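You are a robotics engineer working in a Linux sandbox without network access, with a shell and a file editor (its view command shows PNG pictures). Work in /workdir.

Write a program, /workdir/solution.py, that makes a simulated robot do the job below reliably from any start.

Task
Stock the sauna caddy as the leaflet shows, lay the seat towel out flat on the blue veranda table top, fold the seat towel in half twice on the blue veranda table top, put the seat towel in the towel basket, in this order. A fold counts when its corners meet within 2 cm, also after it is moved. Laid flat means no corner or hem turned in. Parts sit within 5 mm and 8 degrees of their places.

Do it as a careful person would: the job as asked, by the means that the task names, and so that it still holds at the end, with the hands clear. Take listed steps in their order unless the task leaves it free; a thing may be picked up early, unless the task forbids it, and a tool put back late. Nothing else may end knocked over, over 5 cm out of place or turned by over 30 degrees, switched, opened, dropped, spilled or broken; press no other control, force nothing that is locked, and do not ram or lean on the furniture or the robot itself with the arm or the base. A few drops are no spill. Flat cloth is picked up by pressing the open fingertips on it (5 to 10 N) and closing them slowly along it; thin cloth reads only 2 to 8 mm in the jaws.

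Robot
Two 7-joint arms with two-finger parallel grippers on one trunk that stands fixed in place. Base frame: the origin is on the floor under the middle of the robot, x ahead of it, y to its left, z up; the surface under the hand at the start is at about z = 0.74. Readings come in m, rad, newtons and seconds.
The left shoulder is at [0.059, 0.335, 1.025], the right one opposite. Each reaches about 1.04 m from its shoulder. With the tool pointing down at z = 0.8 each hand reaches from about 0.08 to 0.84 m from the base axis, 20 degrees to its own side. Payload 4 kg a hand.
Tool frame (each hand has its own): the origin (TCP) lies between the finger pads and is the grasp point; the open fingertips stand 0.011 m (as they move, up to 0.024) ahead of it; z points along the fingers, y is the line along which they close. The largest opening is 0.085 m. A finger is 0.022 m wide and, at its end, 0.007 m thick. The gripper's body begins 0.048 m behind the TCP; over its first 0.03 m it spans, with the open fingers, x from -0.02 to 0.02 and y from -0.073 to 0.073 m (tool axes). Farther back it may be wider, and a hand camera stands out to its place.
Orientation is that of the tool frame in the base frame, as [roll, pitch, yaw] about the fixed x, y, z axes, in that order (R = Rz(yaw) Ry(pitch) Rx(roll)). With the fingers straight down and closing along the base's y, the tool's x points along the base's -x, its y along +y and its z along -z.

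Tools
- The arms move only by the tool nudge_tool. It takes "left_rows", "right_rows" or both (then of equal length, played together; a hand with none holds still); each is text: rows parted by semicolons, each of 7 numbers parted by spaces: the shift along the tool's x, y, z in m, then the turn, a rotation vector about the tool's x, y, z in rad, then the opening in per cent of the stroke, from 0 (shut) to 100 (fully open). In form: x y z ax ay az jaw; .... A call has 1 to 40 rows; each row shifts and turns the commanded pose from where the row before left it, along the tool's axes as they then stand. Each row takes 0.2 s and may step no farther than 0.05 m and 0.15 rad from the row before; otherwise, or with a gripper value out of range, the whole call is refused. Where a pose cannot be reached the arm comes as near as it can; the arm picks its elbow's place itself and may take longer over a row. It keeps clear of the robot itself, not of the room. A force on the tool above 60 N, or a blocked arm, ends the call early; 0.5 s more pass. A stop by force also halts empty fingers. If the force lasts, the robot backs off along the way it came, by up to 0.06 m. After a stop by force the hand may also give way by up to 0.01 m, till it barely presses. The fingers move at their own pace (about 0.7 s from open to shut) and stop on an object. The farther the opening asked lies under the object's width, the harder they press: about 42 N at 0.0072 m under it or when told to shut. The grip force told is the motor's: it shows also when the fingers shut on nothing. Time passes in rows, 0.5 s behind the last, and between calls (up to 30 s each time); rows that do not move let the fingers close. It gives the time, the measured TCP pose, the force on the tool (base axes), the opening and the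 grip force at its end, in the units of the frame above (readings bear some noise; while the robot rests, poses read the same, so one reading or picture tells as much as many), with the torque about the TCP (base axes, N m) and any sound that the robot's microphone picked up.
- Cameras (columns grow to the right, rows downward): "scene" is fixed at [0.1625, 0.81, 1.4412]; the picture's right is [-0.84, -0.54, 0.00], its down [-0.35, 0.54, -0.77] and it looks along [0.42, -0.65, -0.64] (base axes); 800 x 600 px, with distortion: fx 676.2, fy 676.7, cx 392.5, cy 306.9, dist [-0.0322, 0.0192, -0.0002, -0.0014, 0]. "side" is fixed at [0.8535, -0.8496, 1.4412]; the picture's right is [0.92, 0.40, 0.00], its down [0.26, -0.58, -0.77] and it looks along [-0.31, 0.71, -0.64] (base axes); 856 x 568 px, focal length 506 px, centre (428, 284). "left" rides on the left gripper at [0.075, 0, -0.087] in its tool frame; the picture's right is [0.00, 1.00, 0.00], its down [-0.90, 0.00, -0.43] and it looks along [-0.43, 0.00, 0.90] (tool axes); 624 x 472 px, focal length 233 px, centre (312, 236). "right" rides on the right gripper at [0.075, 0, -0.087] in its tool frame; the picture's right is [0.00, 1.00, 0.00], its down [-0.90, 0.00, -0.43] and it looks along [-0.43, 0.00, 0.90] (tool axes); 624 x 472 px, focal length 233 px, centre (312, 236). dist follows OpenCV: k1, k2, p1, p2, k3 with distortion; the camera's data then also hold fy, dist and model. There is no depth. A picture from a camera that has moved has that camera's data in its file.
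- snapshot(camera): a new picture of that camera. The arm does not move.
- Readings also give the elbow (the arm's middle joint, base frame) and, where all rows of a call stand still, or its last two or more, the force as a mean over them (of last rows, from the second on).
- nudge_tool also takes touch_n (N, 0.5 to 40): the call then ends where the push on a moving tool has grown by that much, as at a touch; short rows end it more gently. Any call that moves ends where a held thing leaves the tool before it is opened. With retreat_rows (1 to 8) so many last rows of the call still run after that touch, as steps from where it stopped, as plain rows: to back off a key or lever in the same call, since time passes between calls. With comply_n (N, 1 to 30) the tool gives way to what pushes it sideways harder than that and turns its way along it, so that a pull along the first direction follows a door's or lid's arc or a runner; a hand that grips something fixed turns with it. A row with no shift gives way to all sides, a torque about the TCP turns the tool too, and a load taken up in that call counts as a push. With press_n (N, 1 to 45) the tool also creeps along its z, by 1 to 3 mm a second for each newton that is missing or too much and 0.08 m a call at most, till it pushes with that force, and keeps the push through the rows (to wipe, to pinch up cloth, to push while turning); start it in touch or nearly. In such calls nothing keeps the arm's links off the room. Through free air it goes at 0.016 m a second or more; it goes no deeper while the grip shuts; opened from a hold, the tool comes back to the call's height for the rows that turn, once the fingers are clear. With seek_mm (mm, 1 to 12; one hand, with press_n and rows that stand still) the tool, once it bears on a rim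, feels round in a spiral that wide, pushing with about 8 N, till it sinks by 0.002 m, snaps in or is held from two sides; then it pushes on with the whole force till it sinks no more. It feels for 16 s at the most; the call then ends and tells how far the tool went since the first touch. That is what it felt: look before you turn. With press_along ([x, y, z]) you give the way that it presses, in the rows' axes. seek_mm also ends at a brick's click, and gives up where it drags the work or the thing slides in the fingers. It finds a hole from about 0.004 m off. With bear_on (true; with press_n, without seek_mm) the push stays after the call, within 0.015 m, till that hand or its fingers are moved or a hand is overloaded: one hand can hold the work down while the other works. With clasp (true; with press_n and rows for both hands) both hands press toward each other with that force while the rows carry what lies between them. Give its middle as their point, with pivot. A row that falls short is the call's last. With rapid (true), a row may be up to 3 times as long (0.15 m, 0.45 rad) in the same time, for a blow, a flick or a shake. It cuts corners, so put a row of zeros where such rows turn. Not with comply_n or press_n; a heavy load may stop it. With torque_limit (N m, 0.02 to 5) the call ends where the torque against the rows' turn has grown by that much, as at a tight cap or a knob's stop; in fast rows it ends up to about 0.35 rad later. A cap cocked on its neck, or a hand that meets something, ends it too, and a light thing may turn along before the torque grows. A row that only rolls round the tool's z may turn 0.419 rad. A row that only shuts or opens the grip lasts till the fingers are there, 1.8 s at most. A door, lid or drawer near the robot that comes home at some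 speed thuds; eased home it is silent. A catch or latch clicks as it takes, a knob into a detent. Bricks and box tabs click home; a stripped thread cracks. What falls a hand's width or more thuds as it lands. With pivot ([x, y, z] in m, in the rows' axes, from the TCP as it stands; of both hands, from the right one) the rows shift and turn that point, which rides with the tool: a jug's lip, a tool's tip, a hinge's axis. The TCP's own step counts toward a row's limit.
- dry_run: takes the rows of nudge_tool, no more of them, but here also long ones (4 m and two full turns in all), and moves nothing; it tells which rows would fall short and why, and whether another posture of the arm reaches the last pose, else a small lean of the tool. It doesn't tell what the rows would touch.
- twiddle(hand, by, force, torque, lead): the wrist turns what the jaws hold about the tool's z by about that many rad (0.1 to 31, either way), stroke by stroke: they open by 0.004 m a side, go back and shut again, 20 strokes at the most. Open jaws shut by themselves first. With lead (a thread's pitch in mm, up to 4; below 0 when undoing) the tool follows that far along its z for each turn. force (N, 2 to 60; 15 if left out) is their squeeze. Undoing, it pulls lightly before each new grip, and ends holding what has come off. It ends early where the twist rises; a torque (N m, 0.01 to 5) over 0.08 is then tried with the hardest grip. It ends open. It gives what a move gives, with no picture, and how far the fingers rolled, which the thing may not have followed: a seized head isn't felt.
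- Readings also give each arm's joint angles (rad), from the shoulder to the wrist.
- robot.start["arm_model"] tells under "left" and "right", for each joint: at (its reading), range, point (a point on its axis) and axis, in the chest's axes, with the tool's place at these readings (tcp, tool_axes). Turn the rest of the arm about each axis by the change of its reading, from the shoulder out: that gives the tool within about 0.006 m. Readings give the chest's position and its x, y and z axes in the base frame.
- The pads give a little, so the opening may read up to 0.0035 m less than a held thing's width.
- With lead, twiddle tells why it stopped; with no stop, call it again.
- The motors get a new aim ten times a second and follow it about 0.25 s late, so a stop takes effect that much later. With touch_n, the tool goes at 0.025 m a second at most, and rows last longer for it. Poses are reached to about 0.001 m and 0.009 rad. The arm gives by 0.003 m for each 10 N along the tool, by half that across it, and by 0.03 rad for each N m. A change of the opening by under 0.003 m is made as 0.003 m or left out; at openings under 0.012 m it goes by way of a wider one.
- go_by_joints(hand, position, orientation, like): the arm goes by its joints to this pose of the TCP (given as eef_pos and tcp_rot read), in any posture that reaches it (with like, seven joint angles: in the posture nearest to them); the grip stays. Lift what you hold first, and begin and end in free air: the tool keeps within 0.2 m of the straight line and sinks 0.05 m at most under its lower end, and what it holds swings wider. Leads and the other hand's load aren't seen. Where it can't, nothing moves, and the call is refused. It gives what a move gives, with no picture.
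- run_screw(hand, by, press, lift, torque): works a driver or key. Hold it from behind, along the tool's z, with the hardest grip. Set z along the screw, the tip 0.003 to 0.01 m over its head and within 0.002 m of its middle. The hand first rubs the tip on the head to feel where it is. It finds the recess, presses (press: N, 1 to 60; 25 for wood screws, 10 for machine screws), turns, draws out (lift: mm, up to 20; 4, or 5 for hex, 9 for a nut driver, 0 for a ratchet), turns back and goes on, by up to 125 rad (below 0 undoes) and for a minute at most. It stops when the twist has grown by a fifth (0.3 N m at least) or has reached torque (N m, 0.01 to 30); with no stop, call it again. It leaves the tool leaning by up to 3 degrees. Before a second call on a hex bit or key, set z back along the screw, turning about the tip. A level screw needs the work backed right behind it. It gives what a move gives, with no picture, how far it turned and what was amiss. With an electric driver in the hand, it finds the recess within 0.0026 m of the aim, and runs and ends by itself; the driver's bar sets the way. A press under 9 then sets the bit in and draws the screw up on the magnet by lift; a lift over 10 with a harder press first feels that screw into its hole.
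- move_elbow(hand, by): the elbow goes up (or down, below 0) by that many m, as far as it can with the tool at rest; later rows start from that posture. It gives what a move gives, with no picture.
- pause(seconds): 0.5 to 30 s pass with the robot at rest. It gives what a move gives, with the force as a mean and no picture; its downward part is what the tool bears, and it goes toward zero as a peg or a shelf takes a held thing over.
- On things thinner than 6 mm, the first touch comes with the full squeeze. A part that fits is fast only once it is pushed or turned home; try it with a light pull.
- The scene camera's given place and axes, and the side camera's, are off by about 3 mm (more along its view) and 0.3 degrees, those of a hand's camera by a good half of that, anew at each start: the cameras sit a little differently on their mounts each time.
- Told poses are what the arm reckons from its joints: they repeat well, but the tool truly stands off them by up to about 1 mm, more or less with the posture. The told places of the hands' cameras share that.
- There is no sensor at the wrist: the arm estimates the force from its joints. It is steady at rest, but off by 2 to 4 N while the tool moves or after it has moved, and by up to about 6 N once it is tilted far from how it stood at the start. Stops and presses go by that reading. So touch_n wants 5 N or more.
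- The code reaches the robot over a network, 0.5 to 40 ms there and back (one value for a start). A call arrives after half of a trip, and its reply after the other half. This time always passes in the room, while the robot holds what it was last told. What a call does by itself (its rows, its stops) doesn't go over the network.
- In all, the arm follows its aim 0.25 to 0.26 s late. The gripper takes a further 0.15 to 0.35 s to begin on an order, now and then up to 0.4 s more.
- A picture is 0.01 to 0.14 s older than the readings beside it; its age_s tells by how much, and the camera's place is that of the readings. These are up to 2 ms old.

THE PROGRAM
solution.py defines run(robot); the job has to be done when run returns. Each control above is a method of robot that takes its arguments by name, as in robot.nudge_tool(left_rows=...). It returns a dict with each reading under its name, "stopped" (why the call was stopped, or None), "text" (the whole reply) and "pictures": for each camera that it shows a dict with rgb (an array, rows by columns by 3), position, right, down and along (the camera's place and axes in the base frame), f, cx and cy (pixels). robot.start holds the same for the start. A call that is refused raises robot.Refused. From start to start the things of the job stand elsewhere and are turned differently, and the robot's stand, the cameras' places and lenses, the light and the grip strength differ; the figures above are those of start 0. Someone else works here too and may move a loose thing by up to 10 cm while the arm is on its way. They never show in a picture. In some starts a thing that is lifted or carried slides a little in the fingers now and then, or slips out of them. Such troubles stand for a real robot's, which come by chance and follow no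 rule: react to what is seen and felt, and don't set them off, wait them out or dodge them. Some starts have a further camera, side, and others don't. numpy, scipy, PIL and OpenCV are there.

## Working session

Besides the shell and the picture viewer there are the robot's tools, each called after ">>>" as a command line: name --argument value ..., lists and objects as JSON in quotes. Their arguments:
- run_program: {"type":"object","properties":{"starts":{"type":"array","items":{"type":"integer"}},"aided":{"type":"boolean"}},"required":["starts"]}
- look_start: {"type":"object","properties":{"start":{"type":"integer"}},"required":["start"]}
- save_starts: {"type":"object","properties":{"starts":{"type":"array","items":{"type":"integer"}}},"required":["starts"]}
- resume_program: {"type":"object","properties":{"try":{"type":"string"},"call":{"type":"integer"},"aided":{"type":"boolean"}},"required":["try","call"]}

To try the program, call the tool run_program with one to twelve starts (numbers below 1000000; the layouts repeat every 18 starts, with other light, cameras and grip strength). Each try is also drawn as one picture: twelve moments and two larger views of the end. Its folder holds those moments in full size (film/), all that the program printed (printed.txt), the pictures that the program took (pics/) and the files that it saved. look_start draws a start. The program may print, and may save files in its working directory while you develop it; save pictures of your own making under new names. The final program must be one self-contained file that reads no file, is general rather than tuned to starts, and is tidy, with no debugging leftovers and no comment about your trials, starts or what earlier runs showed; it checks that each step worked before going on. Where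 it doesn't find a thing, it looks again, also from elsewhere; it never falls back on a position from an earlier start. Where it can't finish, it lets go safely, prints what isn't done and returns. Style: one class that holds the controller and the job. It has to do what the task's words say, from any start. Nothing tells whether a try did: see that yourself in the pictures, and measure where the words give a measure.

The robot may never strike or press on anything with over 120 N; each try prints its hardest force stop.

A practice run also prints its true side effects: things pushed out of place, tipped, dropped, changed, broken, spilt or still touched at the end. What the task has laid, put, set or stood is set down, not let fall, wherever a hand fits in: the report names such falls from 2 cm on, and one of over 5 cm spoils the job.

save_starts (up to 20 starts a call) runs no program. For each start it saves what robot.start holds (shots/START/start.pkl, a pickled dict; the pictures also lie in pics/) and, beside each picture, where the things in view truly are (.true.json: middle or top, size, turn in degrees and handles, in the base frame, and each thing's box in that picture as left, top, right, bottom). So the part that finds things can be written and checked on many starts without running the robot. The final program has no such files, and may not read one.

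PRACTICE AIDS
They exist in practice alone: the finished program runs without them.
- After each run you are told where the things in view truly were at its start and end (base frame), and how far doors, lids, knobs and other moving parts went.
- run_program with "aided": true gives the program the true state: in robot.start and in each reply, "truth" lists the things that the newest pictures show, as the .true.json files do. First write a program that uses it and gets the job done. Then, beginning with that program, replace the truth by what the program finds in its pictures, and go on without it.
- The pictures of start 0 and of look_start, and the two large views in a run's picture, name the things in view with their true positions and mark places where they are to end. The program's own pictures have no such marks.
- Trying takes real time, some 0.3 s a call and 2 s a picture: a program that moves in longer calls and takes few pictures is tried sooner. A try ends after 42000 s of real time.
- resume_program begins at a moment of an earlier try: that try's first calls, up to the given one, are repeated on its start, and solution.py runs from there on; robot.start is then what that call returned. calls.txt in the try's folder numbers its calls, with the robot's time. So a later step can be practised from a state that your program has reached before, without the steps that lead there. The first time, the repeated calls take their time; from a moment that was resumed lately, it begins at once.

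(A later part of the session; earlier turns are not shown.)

```bash
cd /workdir && sed -n 369,665p dev/core.py
```

```text
def warmth(view, grid, z=TABLE + 0.003):
    """For the points of a level grid: log(red / blue), log(red / green), red, and whether they are in view."""
    pixels = project(view, raised(grid, z))
    red, green, blue = np.moveaxis(np.log(sample(view["rgb"], pixels) + 0.02), -1, 0)
    return cv2.GaussianBlur(red - blue, (0, 0), 0.8), red - green, np.exp(red), sample(view["free"], pixels) > 0.5


def table_front(view):
    """The x of the table's front edge, or None if too little of it shows."""
    grid = plane_grid((0.1, -0.4), (0.7, 0.4), 0.003)
    warm, _, _, shown = warmth(view, grid)
    blue = cv2.morphologyEx(np.uint8(shown & (warm < np.percentile(warm[shown], 8) + 0.3)), cv2.MORPH_OPEN, np.ones((9, 9)))
    first = blue.argmax(0)
    edge = grid[first[(first > 3) & shown[first - 3, np.arange(len(first))]], 0, 0]
    return np.percentile(edge, 30) if len(edge) > 40 else None


def map_cloth(view, grid, clear):
    """The largest red-striped thing that lies on the clear part of the blue table, or None."""
    warm, redness, light, shown = warmth(view, grid)
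    clear = clear & shown
    table = np.percentile(warm[clear], 20) if clear.any() else 0.0
    other = clear & (warm > table + 0.35)
    if other.sum() < 3000:
        return None
    lit = light > 0.38 * np.percentile(light[other], 95)  # the table is warm too where it lies in deep shadow
    mask = np.uint8(clear & lit & (warm > 0.4 * table + 0.6 * np.median(warm[other & lit])))
    mask = cv2.morphologyEx(cv2.morphologyEx(mask, cv2.MORPH_CLOSE, np.ones((3, 3))), cv2.MORPH_OPEN, np.ones((2, 2)))
    stripes = redness > np.median(redness[other & lit]) + 0.35
    contours = cv2.findContours(mask, cv2.RETR_EXTERNAL, cv2.CHAIN_APPROX_NONE)[0]
    for contour in sorted(contours, key=cv2.contourArea, reverse=True)[:3]:
        mask = cv2.drawContours(np.zeros_like(mask), [contour], 0, 1, cv2.FILLED)
        if np.sum(mask & stripes) > 100:
            return Cloth(grid[0, 0] + contour[:, 0, ::-1] * CELL, mask.sum() * CELL ** 2, grid[0, 0],
                         np.float32(mask & stripes), np.any(cv2.dilate(mask, np.ones((7, 7))) & ~shown))
    return None


def spaced(outline, step):
    """A closed outline's points at equal steps."""
    closed = np.vstack([outline, outline[:1]])
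    way = np.r_[0, np.cumsum(np.linalg.norm(np.diff(closed, axis=0), axis=1))]
    ticks = np.arange(0, way[-1], step)
    return np.stack([np.interp(ticks, way, column) for column in closed.T], -1)


def vertices(outline, play):
    """The corners of the polygon that follows an outline within some play."""
    return cv2.approxPolyDP(np.float32(outline), play, True)[:, 0].astype(float)


def leftward(vector):
    return unit(vector)[..., ::-1] * [-1, 1]


def red_along(cloth, line, depths):
    """For points along a polyline with the cloth on its left: whether red lies at any of some depths inside."""
    length = np.linalg.norm(np.diff(line, axis=0), axis=1).sum()
    probes = spaced(line, 0.002)[:int(length / 0.002) + 1, None] + np.array(depths)[:, None] * leftward(line[-1] - line[0])
    return sample(cloth.red, ((probes - cloth.origin) / CELL)[..., ::-1]).max(1) > 0.5


def leg(cloth, point, reach):
    """The way from a point of the outline to the one that lies a reach farther along it (or back, below 0)."""
    onward = np.roll(cloth.outline, -np.linalg.norm(cloth.outline - point, axis=1).argmin(), 0)[::int(np.sign(reach))]
    return onward[np.argmax(np.linalg.norm(onward - point, axis=1) > abs(reach))] - point


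def bluntness(cloth, point, reaches):
    """How far the outline is from a square corner with straight legs at a point (rad)."""
    ahead, behind = (np.array([bearing(leg(cloth, point, way * reach)) for reach in reaches]) for way in (1, -1))
    return np.abs(wrap(behind[:, None] - ahead - np.pi / 2)).max()


def find_hems(cloth):
    """Stretches of the outline that look like hems; the stripes run along the short hems and across the long ones."""
    corners = vertices(cloth.outline, 0.003)
    blunt = np.array([min(bluntness(cloth, corner, (0.025, 0.06)), 1.0) for corner in corners])
    hems = []
    for first in range(len(corners)):
        for count in range(2, min(len(corners), 10) + 1):
            chosen = (first + np.arange(count)) % len(corners)
            line = corners[chosen]
            chord = np.linalg.norm(line[-1] - line[0])
            if not 0.235 < chord < TOWEL[0] + 0.025 or np.any(unit(np.diff(line, axis=0)) @ unit(line[-1] - line[0]) < 0.7):
                continue
            flaws = 0.15 * blunt[chosen[[0, -1]]].sum() + 2 * np.abs((line - line[0]) @ leftward(line[-1] - line[0])).max()
            lined = red_along(cloth, line, np.arange(0.001, 0.022, 0.002)).mean()
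            crossings = 0.002 * np.diff(np.flatnonzero(np.diff(np.int8(red_along(cloth, line, (0.012, 0.014)))) > 0))
            if lined > 0.8 and chord < TOWEL[1] + 0.025:
                hems.append(Hem(line, TOWEL[0], chord / TOWEL[1] - flaws - (1 - lined)))
            elif chord > 0.8 * TOWEL[0] and np.sum(np.abs(crossings - STRIPE_PITCH) < 0.007) >= 4:
                hems.append(Hem(line, TOWEL[1], chord / TOWEL[0] - flaws))
    return hems


def find_corners(cloth):
    """Places where the outline shows one of the towel's own corners, and the way from each into the cloth."""
    found = []
    for point in vertices(cloth.outline, 0.003):
        ahead, behind = leg(cloth, point, 0.035), leg(cloth, point, -0.035)
        lined = [red_along(cloth, point + np.array(line), np.arange(0.001, 0.022, 0.002)).mean()
                 for line in ((0.15 * ahead, ahead), (behind, 0.15 * behind))]
        if bluntness(cloth, point, (0.018, 0.035)) < 0.45 and max(lined) > 0.85 and min(lined) < 0.7:
            found.append((point, unit(unit(ahead) + unit(behind))))
    return found


def find_tip(cloth, direction):
    """The outline's farthest point in a direction, and the way from there into the cloth."""
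    tip = cloth.outline[np.argmax(cloth.outline @ direction)]
    ahead, behind = bearing(leg(cloth, tip, 0.035)), bearing(leg(cloth, tip, -0.035))
    return tip, heading(ahead + (behind - ahead) % (2 * np.pi) / 2)


def fit_sheet(cloth):
    """The four corners of straight sides laid along the outline, and how far the outline strays from them."""
    points = spaced(cloth.outline, 0.003)
    corners = cv2.boxPoints(cv2.minAreaRect(np.float32(points))).astype(float)
    for _ in range(3):
        normals = leftward(np.roll(corners, -1, 0) - corners)
        nearest = np.abs(np.sum((points[:, None] - corners) * normals, axis=-1)).argmin(1)
        if np.bincount(nearest, minlength=4).min() < 5:
            break
        lines = np.array([cv2.fitLine(np.float32(1000 * points[nearest == side]), cv2.DIST_L1, 0, 0.01, 0.01)[:, 0]
                          for side in range(4)])
        normals = leftward(lines[:, :2])
        levels = np.sum(normals * lines[:, 2:], axis=1) / 1000
        corners = np.array([np.linalg.lstsq(normals[[side - 1, side]], levels[[side - 1, side]], rcond=None)[0]
                            for side in range(4)])
    strays = np.linalg.norm(spaced(corners, 0.002)[:, None] - points, axis=-1)
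    return corners, max(strays.min(0).max(), strays.min(1).max())


def hold_between(left, right):
    """The hold whose fingertips are at two points, given as x, y and height over the table."""
    return Hold(*(left + right) / 2, np.pi / 2 + wrap(bearing(left - right) - np.pi / 2), np.linalg.norm(left - right))


def forward(hold):
    return heading(hold.angle - np.pi / 2)


def wrist(pose):
    return pose[:3] - 0.31 * tool_axes(pose)[:, 2]


def forearm(hand, pose):
    """Points along a forearm whose elbow is up."""
    arm = wrist(pose) - SHOULDER[hand]
    span = np.linalg.norm(arm)
    along = min((span ** 2 + UPPER_ARM ** 2 - FOREARM ** 2) / (2 * span), UPPER_ARM)
    elbow = along * unit(arm) + np.sqrt(UPPER_ARM ** 2 - along ** 2) * unit(np.cross(arm, np.cross(UP, arm)))
    return SHOULDER[hand] + np.linspace(elbow, arm, 20)


def shifted(hold, step, rise=0.0):
    return hold._replace(x=hold.x + step[0], y=hold.y + step[1], lift=hold.lift + rise)


class SaunaJob:
    """The controller of both arms and the job that they do."""

    def __init__(self, robot):
        self.robot = robot
        self.state = robot.start
        self.mount = {hand: np.zeros(6) for hand in SIDE}
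        self.goal = {hand: Pose(0, 0, 0, 0.0) for hand in SIDE}
        for hand in SIDE:
            self.resync(hand)
        self.caddy = None
        self.leaflet = None
        self.basket = None
        self.front = None
        self.site = None
        self.hold = None
        self.twist = {}
        self.last_held = np.zeros(2)
        self.stalled = 0
        self.loose = {}
        self.stocked = []

    # ---- arms ----

    def tool(self, hand):
        """The measured place and axes of a tool."""
        return (np.array(self.state[hand + "_eef_pos"]),
                Rotation.from_euler("xyz", self.state[hand + "_tcp_rot"]).as_matrix())

    def width(self, hand):
        return self.state[hand + "_gripper_width"]

    def resync(self, hand):
        """Take the measured pose as the hand's goal."""
        place, axes = self.tool(hand)
        yaw, pitch, roll = Rotation.from_matrix(axes * [-1, 1, -1]).as_euler("ZYX")
        old = self.goal[hand]
        self.goal[hand] = Pose(*place, old.yaw + wrap(yaw - old.yaw), -pitch, roll, old.gap)

    def move(self, paths, pace=0.045, rest=0, **options):
        """Lead each hand of `paths` through its list of poses. Returns whether they arrived."""
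        rows = {hand: [] for hand in paths}
        at = {hand: self.tool(hand) for hand in paths}
        for leg in zip(*paths.values()):
            ends = dict(zip(paths, leg))
            count = max(int(np.ceil(max(np.linalg.norm(end[:3] - at[hand][0]) / pace,
                                        np.linalg.norm(np.subtract(end, self.goal[hand])[3:6]) / 0.12, 1)))
                        for hand, end in ends.items())
            for hand, end in ends.items():
                begin = np.array(self.goal[hand])
                begin[:3] = at[hand][0]
                for share in np.arange(1, count + 1) / count:
                    pose = Pose(*(begin + share * (end - begin)))
                    place, axes = at[hand]
                    at[hand] = np.array(pose[:3]), tool_axes(pose)
                    step = np.r_[(at[hand][0] - place) @ axes, Rotation.from_matrix(axes.T @ at[hand][1]).as_rotvec()]
                    rows[hand].append((step, end.gap))
                self.goal[hand] = end
        for hand in paths:
            rows[hand] += [(np.zeros(6), self.goal[hand].gap)] * rest
        for first in range(0, len(rows[hand]), 40):
            texts = {hand + "_rows": "; ".join(" ".join(f"{v:.5f}" for v in step) + f" {100 * np.clip(gap / STROKE, 0, 1):.1f}"
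                                               for step, gap in rows[hand][first:first + 40]) for hand in paths}
            self.state = self.robot.nudge_tool(**texts, **options)
            if self.state["stopped"] or "out of reach" in self.state["text"]:
                break
        arrived = not self.state["stopped"]
        for hand in paths:
            place, axes = self.tool(hand)
            miss = np.linalg.norm(place - at[hand][0])
            if self.state["stopped"] or miss > 0.01 or Rotation.from_matrix(axes.T @ at[hand][1]).magnitude() > 0.025:
                self.resync(hand)
            arrived = arrived and miss < 0.015
        return arrived

    def go(self, hand, *poses, **options):
        return self.move({hand: poses}, **options)

    def rise(self, hand, z):
        if self.goal[hand].z < z:
            self.go(hand, self.goal[hand]._replace(z=z))

    def set_gap(self, hand, gap, rest=1):
        """Move only the fingers."""
        self.goal[hand] = self.goal[hand]._replace(gap=gap)
        row = f"0 0 0 0 0 0 {100 * np.clip(gap / STROKE, 0, 1):.1f}"
        self.state = self.robot.nudge_tool(**{hand + "_rows": "; ".join([row] * (1 + rest))})

    def wrist_yaw(self, hand, place, yaw):
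        """The turn equal to yaw that the wrist can reach at a place, and how far it is from the wrist's ends."""
        azimuth = bearing(np.subtract(place[:2], SHOULDER[hand][:2]))
        wound = (SIDE[hand] * (yaw - azimuth) + 0.3) % (2 * np.pi) - 0.3
        return azimuth + SIDE[hand] * wound, min(wound - 0.12, 5.45 - wound)

    def spare_reach(self, hand, pose):
        """How far a pose lies inside what the arm's length and the wrist's bend allow."""
        arm = wrist(pose) - SHOULDER[hand]
        span = np.linalg.norm(arm)
        slant = np.arccos(np.clip((span ** 2 + FOREARM ** 2 - UPPER_ARM ** 2) / (2 * span * FOREARM), -1, 1))
        return min(0.728 - span, span - 0.245, 0.2 * (1.95 + slant - np.arccos(arm @ tool_axes(pose)[:, 2] / span)))

    def park_pose(self, hand):
        return Pose(0.4, 0.3 * SIDE[hand], 1.12, 0.2 * SIDE[hand], gap=self.goal[hand].gap)

    def home(self, hand):
        """Go to the parking place in the usual posture."""
        pose = self.park_pose(hand)
        self.rise(hand, 1.05)
        self.state = self.robot.go_by_joints(hand=hand, position=list(pose[:3]), like=POSTURE,
                                             orientation=Rotation.from_matrix(tool_axes(pose)).as_euler("xyz").tolist())
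        self.goal[hand] = pose
        self.resync(hand)

    # ---- pictures ----

    def look(self, hand):
        """A picture from a hand's camera, with its gradients and a mask of what the fingers leave free."""
        picture = self.robot.snapshot(camera=hand)["pictures"][hand]
        return self.make_view(hand, picture, self.tool(hand), self.width(hand))

    def make_view(self, hand, picture, tool, gap):
        rgb = np.asarray(picture["rgb"], np.float32) / 255
        told = np.array(picture["position"]), np.array([picture[key] for key in ("right", "down", "along")])
        view = remounted(dict(hand=hand, rgb=rgb, told=told, f=picture["f"], tool=tool,
                              centre=np.array([picture["cx"], picture["cy"]]) - 0.5), self.mount[hand])
        soft = view["soft"] = cv2.GaussianBlur(np.sqrt(rgb), (0, 0), 0.7)
        view["gx"], view["gy"] = (cv2.Sobel(soft, cv2.CV_32F, *order) / 8 for order in ((1, 0), (0, 1)))
        logs = np.log(soft ** 2 + 0.02)
        view["tint"] = np.dstack([logs[..., 0] - logs[..., 1], logs[..., 2] - logs[..., 1], logs.max(-1)])
        free = np.ones(rgb.shape[:2], np.float32)
        for box in hand_boxes(gap)[:6]:
            corners = project(view, tool[0] + box_points([box], 1.0) @ tool[1].T)
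            cv2.fillConvexPoly(free, cv2.convexHull(corners.astype(np.int32)), 0)
        view["free"] = cv2.erode(free, np.ones((9, 9), np.uint8), borderType=cv2.BORDER_CONSTANT, borderValue=0)
        return view

    # ---- the caddy ----
```

```bash
cd /workdir && sed -n 918,1440p dev/core.py
```

```text
        return False

    def stock_caddy(self):
        """Put the parts in their holes in the leaflet's order, looking anew after each setback."""
        for turn in range(10):
            if self.take_stock(turn):
                for part in PARTS[len(self.stocked):]:
                    if part not in self.loose or not self.stock(part):
                        self.note("SETBACK", part.name)
                        break
                    del self.loose[part]
                    self.stocked.append(part)
                else:
                    return True
        return False

    # ---- seeing the towel ----

    def room(self, points):
        """How far table points lie from the front edge, the basket, the caddy and the leaflet."""
        def from_box(frame, size):
            return np.linalg.norm(np.maximum(np.abs(within(frame, points)) - np.array(size[:2]) / 2, 0), axis=-1)

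        stand = np.r_[placed(self.leaflet, (0.2, 0.0)), self.leaflet[2]]
        return np.stack([points[..., 0] - self.front, from_box(self.basket, BASKET), from_box(self.caddy, CADDY_SIZE),
                         from_box(stand, (0.4, LEAFLET[1]))], -1)

    def look_down(self, hand, place, z):
        """A picture of the table round a place, at which the fingers point from a height."""
        away = unit(place - SHOULDER[hand][:2])
        yaw = SIDE[hand] * max(0.0, SIDE[hand] * bearing(away) + 0.25)
        for back in np.arange(0, 0.3, 0.01):
            pose = self.leaning(hand, place - back * away, z - TABLE, yaw, STROKE)
            if (z - TABLE) * np.linalg.norm(tool_axes(pose)[:2, 2]) < back + 0.005:
                break
        self.go(hand, pose, rest=2)
        return self.look(hand)

    def find_site(self):
        """Find the basket and the table's edge, and choose where the towel is to lie. Returns whether that worked."""
        for turn in range(4):
            shift = 0.05 * min(turn, 1) * heading(2.4 * turn)
            views = [self.look_down("right", shift + place, 1.12) for place in ((0.36, -0.2), (0.55, -0.3))]
            front, (basket, contrast) = table_front(views[0]), find_basket(views)
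            self.note("front", front, "basket", basket, round(contrast, 2))
            if front is not None and contrast > 0.4:
                self.front, self.basket = front, basket
                sites = plane_grid((0.35, -0.25), (0.65, 0.25), 0.005).reshape(-1, 2)
                spare = self.room(sites[:, None] + spaced(SQUARE * TOWEL[::-1], 0.02)).min(1) - (0.055, 0.08, 0.09, 0.06)
                crowding = np.sum(np.minimum(spare, 0) ** 2, axis=1) + 0.02 * np.sum((sites - (0.48, 0.0)) ** 2, axis=1)
                self.site = sites[np.argmin(crowding)]
                self.note("site", self.site, spare[np.argmin(crowding)])
                self.park("right")
                return True
        return False

    def map_towel(self, view):
        grid = plane_grid((self.front, self.basket[1] - 0.1), (self.front + TABLE_DEPTH - 0.05, self.caddy[1] + 0.1), CELL)
        return map_cloth(view, grid, np.all(self.room(grid) > (0.005, 0.008, 0.008, 0.008), axis=-1))

    def see_towel(self, place, z=1.13):
        """Look at the towel, from higher up or farther aside until all of it shows."""
        cloth = None
        for turn in range(4):
            cloth = self.map_towel(self.look_down("left", place + (0.01, 0.0), min(z + 0.04 * turn, 1.2)))
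            if cloth is None:
                place = self.site + 0.12 * heading(2.4 * turn)
            elif cloth.cut:
                place = (cloth.outline.min(0) + cloth.outline.max(0)) / 2
            else:
                break
        return cloth

    # ---- handling the towel ----

    def leaning(self, hand, place, lift, yaw, gap, tilt=(0.0, 0.0), other=None):
        """The most upright reachable pose with the fingertips over a place, clear of the other arm if its pose is given.

        Near the table both fingertips stay equally high, but for a tilt that is asked."""
        azimuth = bearing(np.subtract(place, SHOULDER[hand][:2]))
        yaw = azimuth + SIDE[hand] * np.clip(SIDE[hand] * (yaw - azimuth), 0.13, 5.4)
        away = heading(azimuth - yaw) * np.sign(np.linalg.norm(place - SHOULDER[hand][:2]) - 0.35)
        ways = [unit(away * (1, 0)), away] if lift < 0.03 and gap > 0.037 else [away]
        for way, lean in ((way, lean) for way in ways for lean in np.arange(0, 0.6 if way[1] == 0 else 1.2, 0.02)):
            ahead, aside = np.sin(lean) * way + tilt @ spin(yaw)
            pose = Pose(0, 0, 0, yaw, np.arcsin(np.clip(ahead / np.sqrt(1 - aside ** 2), -1, 1)), np.arcsin(aside), gap)
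            axes = tool_axes(pose)
            tips = raised(place, TABLE + lift + np.abs(axes[2, :2]) @ (0.011, gap / 2 + 0.005))
            pose = Pose(*(tips - tip_reach(gap) * axes[:, 2]), *pose[3:])
            clear = other is None or cdist([wrist(pose)], forearm(OTHER[hand], other)).min() > 0.115
            if clear and self.spare_reach(hand, pose) > 0.012:
                break
        return pose

    def nearest_yaw(self, hand, place, way):
        """The yaw nearest to the hand's own in which its fingers close along a way."""
        yaws = [self.wrist_yaw(hand, place, bearing(way) + turn) for turn in (np.pi / 2, -np.pi / 2)]
        return sorted(yaws, key=lambda choice: abs(choice[0] - self.goal[hand].yaw) + 10 * (choice[1] < 0))[0][0]

    def fits(self, hand, pose):
        """Whether a hand reaches a pose and has room there."""
        posts = self.obstacles(None)
        posts = posts[np.linalg.norm(posts[:, :2] - pose[:2], axis=1) < 0.2]
        return self.spare_reach(hand, pose) > 0.01 and self.clearance(pose, box_points(hand_boxes(pose.gap), 0.02), posts) > 0.004

    def apart(self, *poses):
        """The least distance between the hands in two poses."""
        one, other = (pose[:3] + box_points(hand_boxes(pose.gap), 0.025) @ tool_axes(pose).T for pose in poses)
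        return cdist(one, other).min()

    def park(self, *hands):
        """Take empty hands up and out of the way."""
        paths = {}
        for hand in hands:
            now = self.goal[hand]
            paths[hand] = [now if now.z > 0.88 else self.leaning(hand, now[:2], 0.13, now.yaw, now.gap),
                           self.park_pose(hand)._replace(gap=STROKE)]
        if not self.move(paths):
            for hand in hands:
                self.home(hand)

    def hands_at(self, hold, gap):
        places = {hand: hold[:2] + SIDE[hand] * hold.span / 2 * heading(hold.angle) for hand in SIDE}
        poses = {}
        for hand in sorted(SIDE, key=lambda hand: -places[hand][0]):
            tilt = hold.tilt * forward(hold) - SIDE[hand] * 3 * max(0.0, 0.17 - hold.span) * heading(hold.angle)
            poses[hand] = self.leaning(hand, places[hand], hold.lift, hold.angle + self.twist[hand], gap, tilt, poses.get(OTHER[hand]))
        return {hand: poses[hand] for hand in SIDE}

    def carry(self, *holds, gap=0.0, pace=0.04, **options):
        """Lead both hands together through some holds. Returns whether they arrived."""
        steps = []
        for hold in holds:
            change = np.subtract(hold, self.hold)
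            count = int(np.ceil(max((np.linalg.norm(change[:3]) + abs(change[4]) / 2) / pace, abs(change[3]) / 0.1, 1)))
            steps += [self.hands_at(Hold(*(self.hold + change * (k + 1) / count)), gap) for k in range(count)]
            self.hold = hold
        return self.move({hand: [step[hand] for step in steps] for hand in SIDE}, **options)

    def measure_hold(self):
        """Take the hold from where the shut fingertips are."""
        self.hold = hold_between(*(place + tip_reach(0) * axes[:, 2] - TABLE * UP for place, axes in map(self.tool, SIDE)))

    def grips(self, *hands):
        return all(self.goal[hand].gap == 0 and self.width(hand) > 0.0007 for hand in hands)

    def pinch(self, poses, drift=(0.0, 0.0)):
        """Close the fingertips slowly along the cloth and ease it off the table. Returns whether all hands have cloth.

        With a drift, the hands move that way as they close, so that the fingers on that side stand still."""
        closing = {}
        for hand, pose in poses.items():
            self.go(hand, pose._replace(z=pose.z - 0.006), touch_n=6)
            self.note("touch", hand, np.round(pose, 3), round(self.tool(hand)[0][2] - pose.z, 4))
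            gaps = np.linspace(pose.gap, 0.0, 1 + round(pose.gap / 0.0056))
            late = np.r_[gaps[0], gaps[:-1]]  # the fingers follow a row behind the arm
            sag = np.abs(tool_axes(pose)[2, 1:]) @ [late / 2, [tip_reach(gap) for gap in late]]
            levels = self.tool(hand)[0][2] - 0.0035 + 0.8 * (sag - sag[0])
            places = pose[:2] + np.outer(pose.gap - late, drift) / 2 + np.outer(np.arange(len(gaps)) % 2, 0.001 * heading(pose.yaw))
            closing[hand] = [Pose(*place, z, *pose[3:6], gap) for place, z, gap in zip(places, levels, gaps)]
        self.move(closing, rest=3)
        self.note("shut", [(self.width(hand), self.state[hand + "_ft_force"]) for hand in poses])
        self.move({hand: [path[-1]._replace(z=path[-1].z + rise) for rise in np.geomspace(0.0015, 0.02, 9)]
                   for hand, path in closing.items()}, rest=1)
        self.note("eased", [self.width(hand) for hand in poses])
        self.peek(*poses)
        return self.grips(*poses)

    def drop(self, *hands):
        """Open the fingers where they are and leave."""
        self.move({hand: [self.goal[hand]._replace(z=self.goal[hand].z + 0.001, gap=0.03)] for hand in hands}, rest=3)
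        self.park(*hands)

    def pinch_tip(self, hand, tip, inward):
        """Pinch the cloth just inside a tip of its outline, and deeper in if that fails."""
        for depth in (0.02, 0.035, 0.06):
            place = tip + depth * inward
            pose = self.leaning(hand, place, 0.0, self.nearest_yaw(hand, place, inward), 0.04)
            if self.fits(hand, pose) and pose.x > self.front + 0.015 and self.apart(pose, self.goal[OTHER[hand]]) > 0.03:
                above = self.leaning(hand, place, 0.14, pose.yaw, pose.gap)
                if self.go(hand, above, pose._replace(z=pose.z + 0.04)) and self.pinch({hand: pose}):
                    return True
                self.set_gap(hand, 0.04, rest=2)
                self.go(hand, above)
        return False

    def choose_twist(self, holds, gap):
        """Turn each hand's camera inward or outward, so that both have room in some holds. Returns whether they do."""
        options = {hand: [] for hand in SIDE}
        for halves in range(-1, 4):
            self.twist = {hand: SIDE[hand] * np.pi * halves for hand in SIDE}
            for hand in SIDE:
                poses = [self.hands_at(hold, gap)[hand] for hold in holds]
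                strain = max(abs(pose.yaw - hold.angle - self.twist[hand]) for pose, hold in zip(poses, holds))
                if strain < 0.5 and all(self.fits(hand, pose) for pose in poses):
                    options[hand].append((self.twist[hand], 0.05 * strain + 0.0005 * halves, poses))
        best = -np.inf
        for (left, left_cost, left_poses), (right, right_cost, right_poses) in product(*options.values()):
            apart = min(0.05, *map(self.apart, left_poses, right_poses))
            if apart > 0.02 and apart - left_cost - right_cost > best:
                best, self.twist = apart - left_cost - right_cost, {"left": left, "right": right}
        return best > -np.inf

    def plan_lay(self, grip, gap, end, way, length):
        """The holds that lift cloth till a length hangs free and draw it down along a way to an end; None without room."""
        high = Hold(*(end[:2] - (length + 0.035) * way), end.lift + length + 0.045, end.angle, grip.span)
        holds = [grip, Hold(*(2 * np.array(grip[:2]) + high[:2]) / 3, high.lift, grip.angle, grip.span), high,
                 high._replace(lift=length + 0.012), shifted(high, 0.05 * way)._replace(lift=length - 0.012),
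                 shifted(end, -0.02 * way, 0.018), end, shifted(end, 0.018 * way)]
        if grip.x - grip.span / 2 * abs(np.cos(grip.angle)) > self.front + 0.012 and self.choose_twist(holds, gap):
            return holds
        self.note("no room", np.round(grip, 3), np.round(end, 3))
        return None

    def pinch_pair(self, hold, gap, least=0.0007):
        """Pinch the cloth at both places of a hold, closing across the line between them.

        A tilt pins the cloth under the forward or rear fingers. Returns whether both jaws hold the least thickness."""
        poses = self.hands_at(hold, gap)
        drift = np.sign(hold.tilt) * forward(hold)
        self.park(*SIDE)
        self.hold = Hold(0.45, 0.0, 0.25, np.pi / 2, 0.5)
        ready = self.move({hand: [pose] for hand, pose in self.hands_at(self.hold, gap).items()})
        ready = ready and self.carry(hold._replace(lift=0.14), gap=gap)
        ready = ready and self.move({hand: [pose._replace(z=pose.z + 0.025)] for hand, pose in poses.items()}, rest=1)
        self.hold = shifted(hold, gap / 2 * drift, 0.02)
        return ready and self.pinch(poses, drift) and all(self.width(hand) > least for hand in SIDE)

    def hang(self, *holds):
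        """Lift the pinched cloth through some holds and let it come to rest. Returns whether both hands still have it."""
        hung = self.carry(self.hold._replace(lift=0.05), *holds, rest=5) and self.grips(*SIDE)
        self.note("hung", hung, [self.width(hand) for hand in SIDE])
        self.true_corners("hung")
        return hung

    def lay(self, holds, gap, least=0.0007):
        """Carry out a planned lay, if the jaws catch cloth of some least thickness. Returns whether all went well."""
        if not self.pinch_pair(holds[0], gap, least):
            self.drop(*SIDE)
        elif self.hang(*holds[1:4]) and self.carry(*holds[4:-1], pace=self.LANDING):
            self.release(holds[-1])
            return True
        else:
            self.abandon()
        return False

    def release(self, hold):
        """Open the fingers on the way to a hold, and leave."""
        self.peek(*SIDE)
        self.carry(hold, gap=0.036, rest=3)
        self.carry(hold._replace(lift=0.15), gap=0.036)
        self.park(*SIDE)

    def abandon(self):
        """Set down in the clear whatever the hands still hold."""
        holding = [hand for hand in SIDE if self.grips(hand)]
        if holding and all(self.goal[hand].gap == 0 for hand in SIDE):
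            self.measure_hold()
            aside = sum(SIDE[hand] for hand in holding) * self.hold.span / 2
            self.carry(self.hold._replace(lift=max(self.hold.lift, 0.25)),
                       Hold(self.site[0], self.site[1] - aside / 2, 0.4, np.pi / 2, self.hold.span))
        if len(holding) == 2:
            self.carry(Hold(self.site[0] + 0.08, self.site[1], 0.02, np.pi / 2, min(self.hold.span, 0.3)))
        elif holding:
            hand = holding[0]
            self.park(OTHER[hand])
            self.go(hand, *(self.leaning(hand, self.site + (ahead, SIDE[hand] * aside), lift, 0.0, 0.0)
                            for ahead, aside, lift in ((0.0, -0.05, 0.4), (0.05, 0.12, 0.02))))
        self.drop(*SIDE)

    def draw_out(self, hand):
        """Hang the towel from one hand, draw it along the table, and pinch its tail with the other hand."""
        way = np.array([0.0, SIDE[hand]])
        here, line = np.array(self.goal[hand][:2]), self.site + (0.02, 0.0)
        self.go(OTHER[hand], self.park_pose(OTHER[hand])._replace(y=line[1] - 0.45 * SIDE[hand], yaw=-0.6 * SIDE[hand]))
        self.go(hand, self.leaning(hand, (2 * here + line) / 3, 0.2, self.goal[hand].yaw, 0.0),
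                self.leaning(hand, line - 0.18 * way, 0.55, 0.0, 0.0), rest=4)
        if not self.grips(hand):
            return False
        self.go(hand, *(self.leaning(hand, line + along * way, lift, 0.0, 0.0) for along, lift in ((0.0, 0.4), (0.19, 0.19), (0.23, 0.16))),
                pace=0.035)
        cloth = self.map_towel(self.look_down(OTHER[hand], line - 0.16 * way + (0.03, 0.0), 1.02)) if self.grips(hand) else None
        self.tell("kite")
        if cloth is None:
            return False
        tail = find_tip(cloth, -way)
        corners = [corner for corner in find_corners(cloth) if (corner[0] - tail[0]) @ way < 0.05]
        self.note("corners", np.round(corners, 3).tolist())
        return self.pinch_tip(OTHER[hand], *min(corners or [tail], key=lambda corner: corner[0] @ way))

    def stretch(self):
        """Lift the towel by both hands and part them until it is taut. Returns whether both still have it."""
        self.measure_hold()
        self.twist = {hand: np.pi * np.round(self.goal[hand].yaw / np.pi) - np.pi / 2 for hand in SIDE}
        place = np.array(self.goal["left"][:2]), np.array(self.goal["right"][:2])
        self.move({hand: [self.leaning(hand, at, 0.17, self.twist[hand] + self.hold.angle, 0.0)] for hand, at in zip(SIDE, place)})
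        self.hold = self.hold._replace(lift=0.17)
        if self.grips(*SIDE) and self.carry(Hold(*self.site, 0.3, np.pi / 2, min(self.hold.span, 0.3))):
            self.carry(self.hold._replace(span=0.51), touch_n=5)
            self.measure_hold()
            self.note("span", self.hold.span)
            self.carry(self.hold._replace(span=self.hold.span - 0.012))
        return self.grips(*SIDE)

    def open_heap(self, cloth, turn):
        """Take the towel by a tip and by the corner that then hangs lowest, and lay it down stretched between them."""
        middle = cloth.outline.mean(0)
        tips = sorted((find_tip(cloth, heading(angle)) for angle in np.arange(0, 2 * np.pi, np.pi / 8)),
                      key=lambda found: -np.linalg.norm(found[0] - middle))
        corners = sorted(find_corners(cloth), key=lambda found: bluntness(cloth, found[0], (0.018, 0.035, 0.05)))
        tips = [(tip, inward) for tip, inward in corners[turn % 3 // 2:] + tips[2 * (turn % 4):]
                if np.all(self.room(tip + 0.02 * inward) > (0.02, 0.06, 0.07, 0.05))]
        tip, inward = tips[0] if tips else (middle, unit(self.site - middle))
        hand = "left" if tip[1] > middle[1] else "right"
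        self.park(*SIDE)
        if not self.pinch_tip(hand, tip, inward):
            return self.park(hand)
        for passes in range(3):
            if not (self.draw_out(hand) and self.stretch()):
                return self.abandon()
            if self.hold.span > 0.36 or passes == 2:
                break
            self.carry(self.hold._replace(lift=0.06, span=min(self.hold.span, 0.28)))
            self.drop(hand)
            hand = OTHER[hand]
        line = self.site + (0.11, 0.0) + np.arange(-0.3, 0.3, 0.005)[:, None] * (0, 1)
        free = line[np.all(self.room(line) > (0.0, 0.075, 0.085, 0.045), axis=1) | (np.abs(line - self.site)[:, 1] < 0.15)]
        end = Hold(*free.mean(0), 0.008, np.pi / 2, min(self.hold.span, np.ptp(free[:, 1])))
        if not self.carry(shifted(end, (-0.3, 0.0), 0.31)._replace(span=self.hold.span), shifted(end, (-0.12, 0.0), 0.12), end, pace=0.03):
            return self.abandon()
        self.release(end)

    def lay_by_hem(self, hem):
        """Take a hem by its ends and lay the towel out behind it. Returns whether there was room to try."""
        line = hem.line
        inward = leftward(line[-1] - line[0])
        ends = [end + 0.014 * unit(inner - end) + 0.012 * inward for end, inner in (line[:2], line[:-3:-1])]
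        right, left = sorted(ends, key=lambda end: end[1] + 0.4 * end[0] * (line[0, 1] + line[-1, 1]) / 2)
        grip = hold_between(*raised([left, right], 0.0))
        if hem.drop == TOWEL[1]:
            angle, way = np.pi / 2, heading(np.pi if inward[0] < 0 and hem.merit > 0.8 else 0.0)
        else:
            angle = 0.0 if left[0] > right[0] else np.pi
            way = heading(angle + np.pi / 2)
        for short in (0.02, 0.04, 0.06):
            end = self.site + (hem.drop / 2 - short) * way
            holds = self.plan_lay(grip, 0.04, Hold(*end, 0.004, angle, grip.span), way, hem.drop - 0.02)
            if holds is not None:
                self.last_held = end
                self.lay(holds, 0.04)
                return True
        return False

    def smooth(self, corners):
        """Skim outward over each pair of opposite corners, just clear of the flat cloth."""
        outward = unit(unit(corners - np.roll(corners, 1, 0)) + unit(corners - np.roll(corners, -1, 0)))
        self.park(*SIDE)
        for pair in ((0, 2), (1, 3)):
            paths = {}
            for hand, k in zip(SIDE, sorted(pair, key=lambda k: -corners[k, 1])):
                yaw = self.nearest_yaw(hand, corners[k], outward[k])
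                for beyond, turn in product((0.02, 0.005, -0.01), (0.0, SIDE[hand] * np.pi, -SIDE[hand] * np.pi)):
                    path = [self.leaning(hand, corners[k] + along * outward[k], lift, yaw + turn, 0.0)
                            for along, lift in ((-0.07, 0.13), (-0.07, 0.025), (-0.07, 0.004), (beyond, 0.004), (beyond, 0.13))]
                    if abs(path[3].yaw - yaw - turn) < 0.5 and self.fits(hand, path[3]):
                        paths[hand] = path
                        break
            self.note("skim", {hand: np.round(path[3][:4], 2) for hand, path in paths.items()})
            if paths and self.move({hand: path[:2] for hand, path in paths.items()}):
                self.move({hand: path[2:4] for hand, path in paths.items()}, pace=0.02)
                self.move({hand: path[4:] for hand, path in paths.items()})
        self.park(*SIDE)

    def lies_as(self, cloth, size, stray, misfit):
        """The corners, long side first, if the cloth lies as a rectangle of a size within some limits; otherwise None."""
        if cloth is None or cloth.cut:
            return None
        corners, strayed = fit_sheet(cloth)
        sides = np.linalg.norm(np.roll(corners, -1, 0) - corners, axis=1)
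        first = int(sides[0] + sides[2] < sides[1] + sides[3])
        errors = np.roll(sides, -first) - np.tile(size, 2)
        self.note("sheet", np.round(errors * 1000), "stray", round(strayed * 1000, 1), "area", round(cloth.area / np.prod(size), 3))
        return np.roll(corners, -first, 0) if strayed < stray and np.abs(errors).max() < misfit else None

    def spread(self, cloth, turn):
        """Open the towel further: by a hem where one shows, otherwise by its tips."""
        hems = find_hems(cloth) if self.stalled < 3 else []
        hems.sort(key=lambda hem: 0.15 * (np.linalg.norm(hem.line[[0, -1]].mean(0) - self.last_held) < 0.09) - hem.merit)
        self.note("hems", [(np.round(hem.line[[0, -1]], 3).tolist(), round(hem.merit, 2)) for hem in hems[:3]])
        if any(self.lay_by_hem(hem) for hem in hems[:8]):
            self.stalled = self.stalled + 1 if cloth.area < 0.75 * np.prod(TOWEL) else 0
        else:
            self.stalled = 0
            self.open_heap(cloth, turn)

    def fold_first(self, corners):
        """Fold the flat towel across its long side: lift it by the line of the crease and draw it down again."""
        near, far = sorted(((corners[0] + corners[1]) / 2, (corners[2] + corners[3]) / 2), key=lambda end: end[0])
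        inset = 0.014 * unit(far - near)
        grip = hold_between(*raised([near + inset, far - inset], 0.0))
        way, length = heading(np.pi / 2), TOWEL[0] / 2 - 0.02
        holds = self.plan_lay(grip, 0.054, Hold(*(self.site + (length / 2 + 0.01) * way), 0.004, np.pi, grip.span), way, length)
        self.note("STEP first")
        if holds is not None:
            self.lay(holds, 0.054, least=0.0017)
        return holds is not None

    def fold(self, corners, angle, length, grips, depth, least, over=0.0, aside=0.0, skew=0.0):
        """Bring one edge over to the opposite one. The hands stand along an angle, at two distances from the right end.

        They grip some way from the loose corners, which then spring flat by themselves."""
        pairs = np.split(corners[np.argsort(corners @ heading(angle - np.pi / 2))], 2)
        ends = [sorted(pair, key=lambda corner: -corner @ heading(angle)) for pair in pairs]
        goal, edge = (hold_between(*raised(right + np.outer(grips, unit(left - right)), 0.0)) for left, right in ends)
        gap, flap = depth + 0.012, length / 2 - depth
        grip = shifted(edge, (gap / 2 - depth) * forward(edge))._replace(tilt=-0.05)
        goal = shifted(goal, aside * heading(goal.angle))._replace(angle=goal.angle - skew)
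        way = forward(goal)
        arc = [shifted(goal, (length / 2 + flap * np.cos(swing)) * way, 0.85 * flap * np.sin(swing))
               ._replace(tilt=-self.LEAN2 * max(0.0, swing - 1.2) / 1.1) for swing in np.arange(0.5, 2.4, 0.3)]
        goal = goal._replace(tilt=-self.LEAN2)
        landing = shifted(goal, (depth + 0.012) * way, 0.035), shifted(goal, (depth - over) * way, 0.014)
        if not (self.choose_twist([grip, *arc, *landing], gap) and self.pinch_pair(grip, gap, least)):
            return self.drop(*SIDE)
        self.true_corners("pinched")
        if not self.carry(*arc, pace=0.03, rest=1):
            return self.abandon()
        self.carry(*landing, pace=0.015, rest=1)
        self.true_corners("down")
        self.carry(shifted(self.hold, -0.012 * way), gap=0.028, rest=3)
        self.peek(*SIDE)
        self.carry(goal._replace(lift=self.SKIM), gap=0.028, pace=0.012)
        self.carry(shifted(goal, -0.01 * way, 0.13)._replace(tilt=0.0), gap=0.028)
        self.park(*SIDE)

    def turn_stack(self, middle, place, turn):
        """Slide the folded towel under the right hand's open fingers to a place, and turn it on the way."""
        path = [self.leaning("right", middle + share * (place - middle), 0.0, share * turn - 0.6, STROKE)
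                for share in np.linspace(0, 1, 4 + int(8 * abs(turn)))]
        self.park("left")
        if self.go("right", *(path[0]._replace(z=path[0].z + lift) for lift in (0.1, 0.025)), rest=1):
            self.go("right", path[0], touch_n=5)
            lift = self.tool("right")[0][2] - path[0].z - 0.0005
            self.go("right", *(pose._replace(z=pose.z + lift) for pose in path), rest=1)
        self.park("right")

    def stow(self, corners):
        """Pinch the folded towel's last crease into a ridge, and draw the towel by it straight over the basket's rim."""
        depth, gap, way = self.DEPTH3, self.DEPTH3 + 0.012, heading(self.basket[2] - np.pi / 2)
        crease = corners[np.argsort(corners @ way)[2:]].mean(0)
        place, wall = crease - (depth - gap / 2) * way, self.basket[:2] - BASKET[1] / 2 * way
        pose = self.leaning("right", place, 0.0, self.nearest_yaw("right", place, way), gap, -0.07 * way)
        self.note("STEP stow")
        self.park("left")
        self.go("right", *(pose._replace(z=pose.z + lift) for lift in (0.1, 0.025)), rest=1)
        if not self.pinch({"right": pose}, -way):
            return self.drop("right")
        self.true_corners("pinched")
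        path = [self.leaning("right", wall + along * way, lift, pose.yaw, 0.0) for along, lift in (
            (-0.06, 0.03), (-0.03, self.LIFT3), (0.02, self.LIFT3), (0.05, 0.045), (0.1, 0.035), (0.165, 0.02), (0.172, 0.014))]
        self.go("right", *path[:3], pace=0.02)
        self.true_corners("rim")
        self.peek("right")
        self.go("right", *path[3:], pace=0.02)
        self.true_corners("in")
        self.go("right", self.leaning("right", wall + 0.177 * way, 0.018, pose.yaw, 0.03), rest=3)
        self.rise("right", 0.9)
        return True

    def tend_towel(self):
        """Spread, fold and stow the towel, going by how it lies after each step. Returns whether it ends in the basket."""
        stage, place, crease = HEAPED, self.site, heading(0.0)
        for turn in range(self.ROUNDS):
            cloth = self.see_towel(place, 1.13 if stage < QUARTERED else 1.0)
            self.tell("round")
            if cloth is None:
                continue
            place = self.site
            quarter = self.lies_as(cloth, np.array(TOWEL) / 2, 0.025, 0.03) if stage >= QUARTERED else None
            half = self.lies_as(cloth, (TOWEL[1], TOWEL[0] / 2), 0.015, 0.018) if stage >= HALVED and quarter is None else None
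            whole = self.lies_as(cloth, TOWEL, *((0.009, 0.012) if stage >= SMOOTHED else (0.035, 0.025))) if quarter is None and half is None else None
            if quarter is not None:
                self.inspect(quarter)
                way, across = heading(self.basket[2] - np.pi / 2), leftward(quarter[1] - quarter[0] + quarter[2] - quarter[3])
                swerve = wrap(bearing(way) - bearing(across * np.sign(across @ crease)))
                place, crease = self.basket[:2] - 0.255 * way, way
                if abs(swerve) > 0.09 or np.linalg.norm(quarter.mean(0) - place) > 0.012:
                    self.note("STEP turn", round(swerve, 2), quarter.mean(0) - place)
                    self.turn_stack(quarter.mean(0), place, swerve)
                elif self.stow(quarter):
                    return True
            elif half is not None:
                self.note("STEP second")
                self.fold(half, np.pi / 2, TOWEL[1], (TOWEL[0] / 2 - 0.018, self.INSET2), self.DEPTH2, 0.0027, self.OVER, -self.ASIDE)
                stage, place, crease = QUARTERED, half.mean(0) - (0.06, 0.0), heading(0.0)
            elif whole is not None and stage >= SMOOTHED and self.fold_first(whole):
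                stage = HALVED
            elif whole is not None and stage < SMOOTHED:
                self.note("STEP smooth")
                self.smooth(whole)
                stage = SMOOTHED
            else:
                self.note("STEP spread")
                self.spread(cloth, turn)
                stage = HEAPED
        return False


def run(robot):
    pass
```

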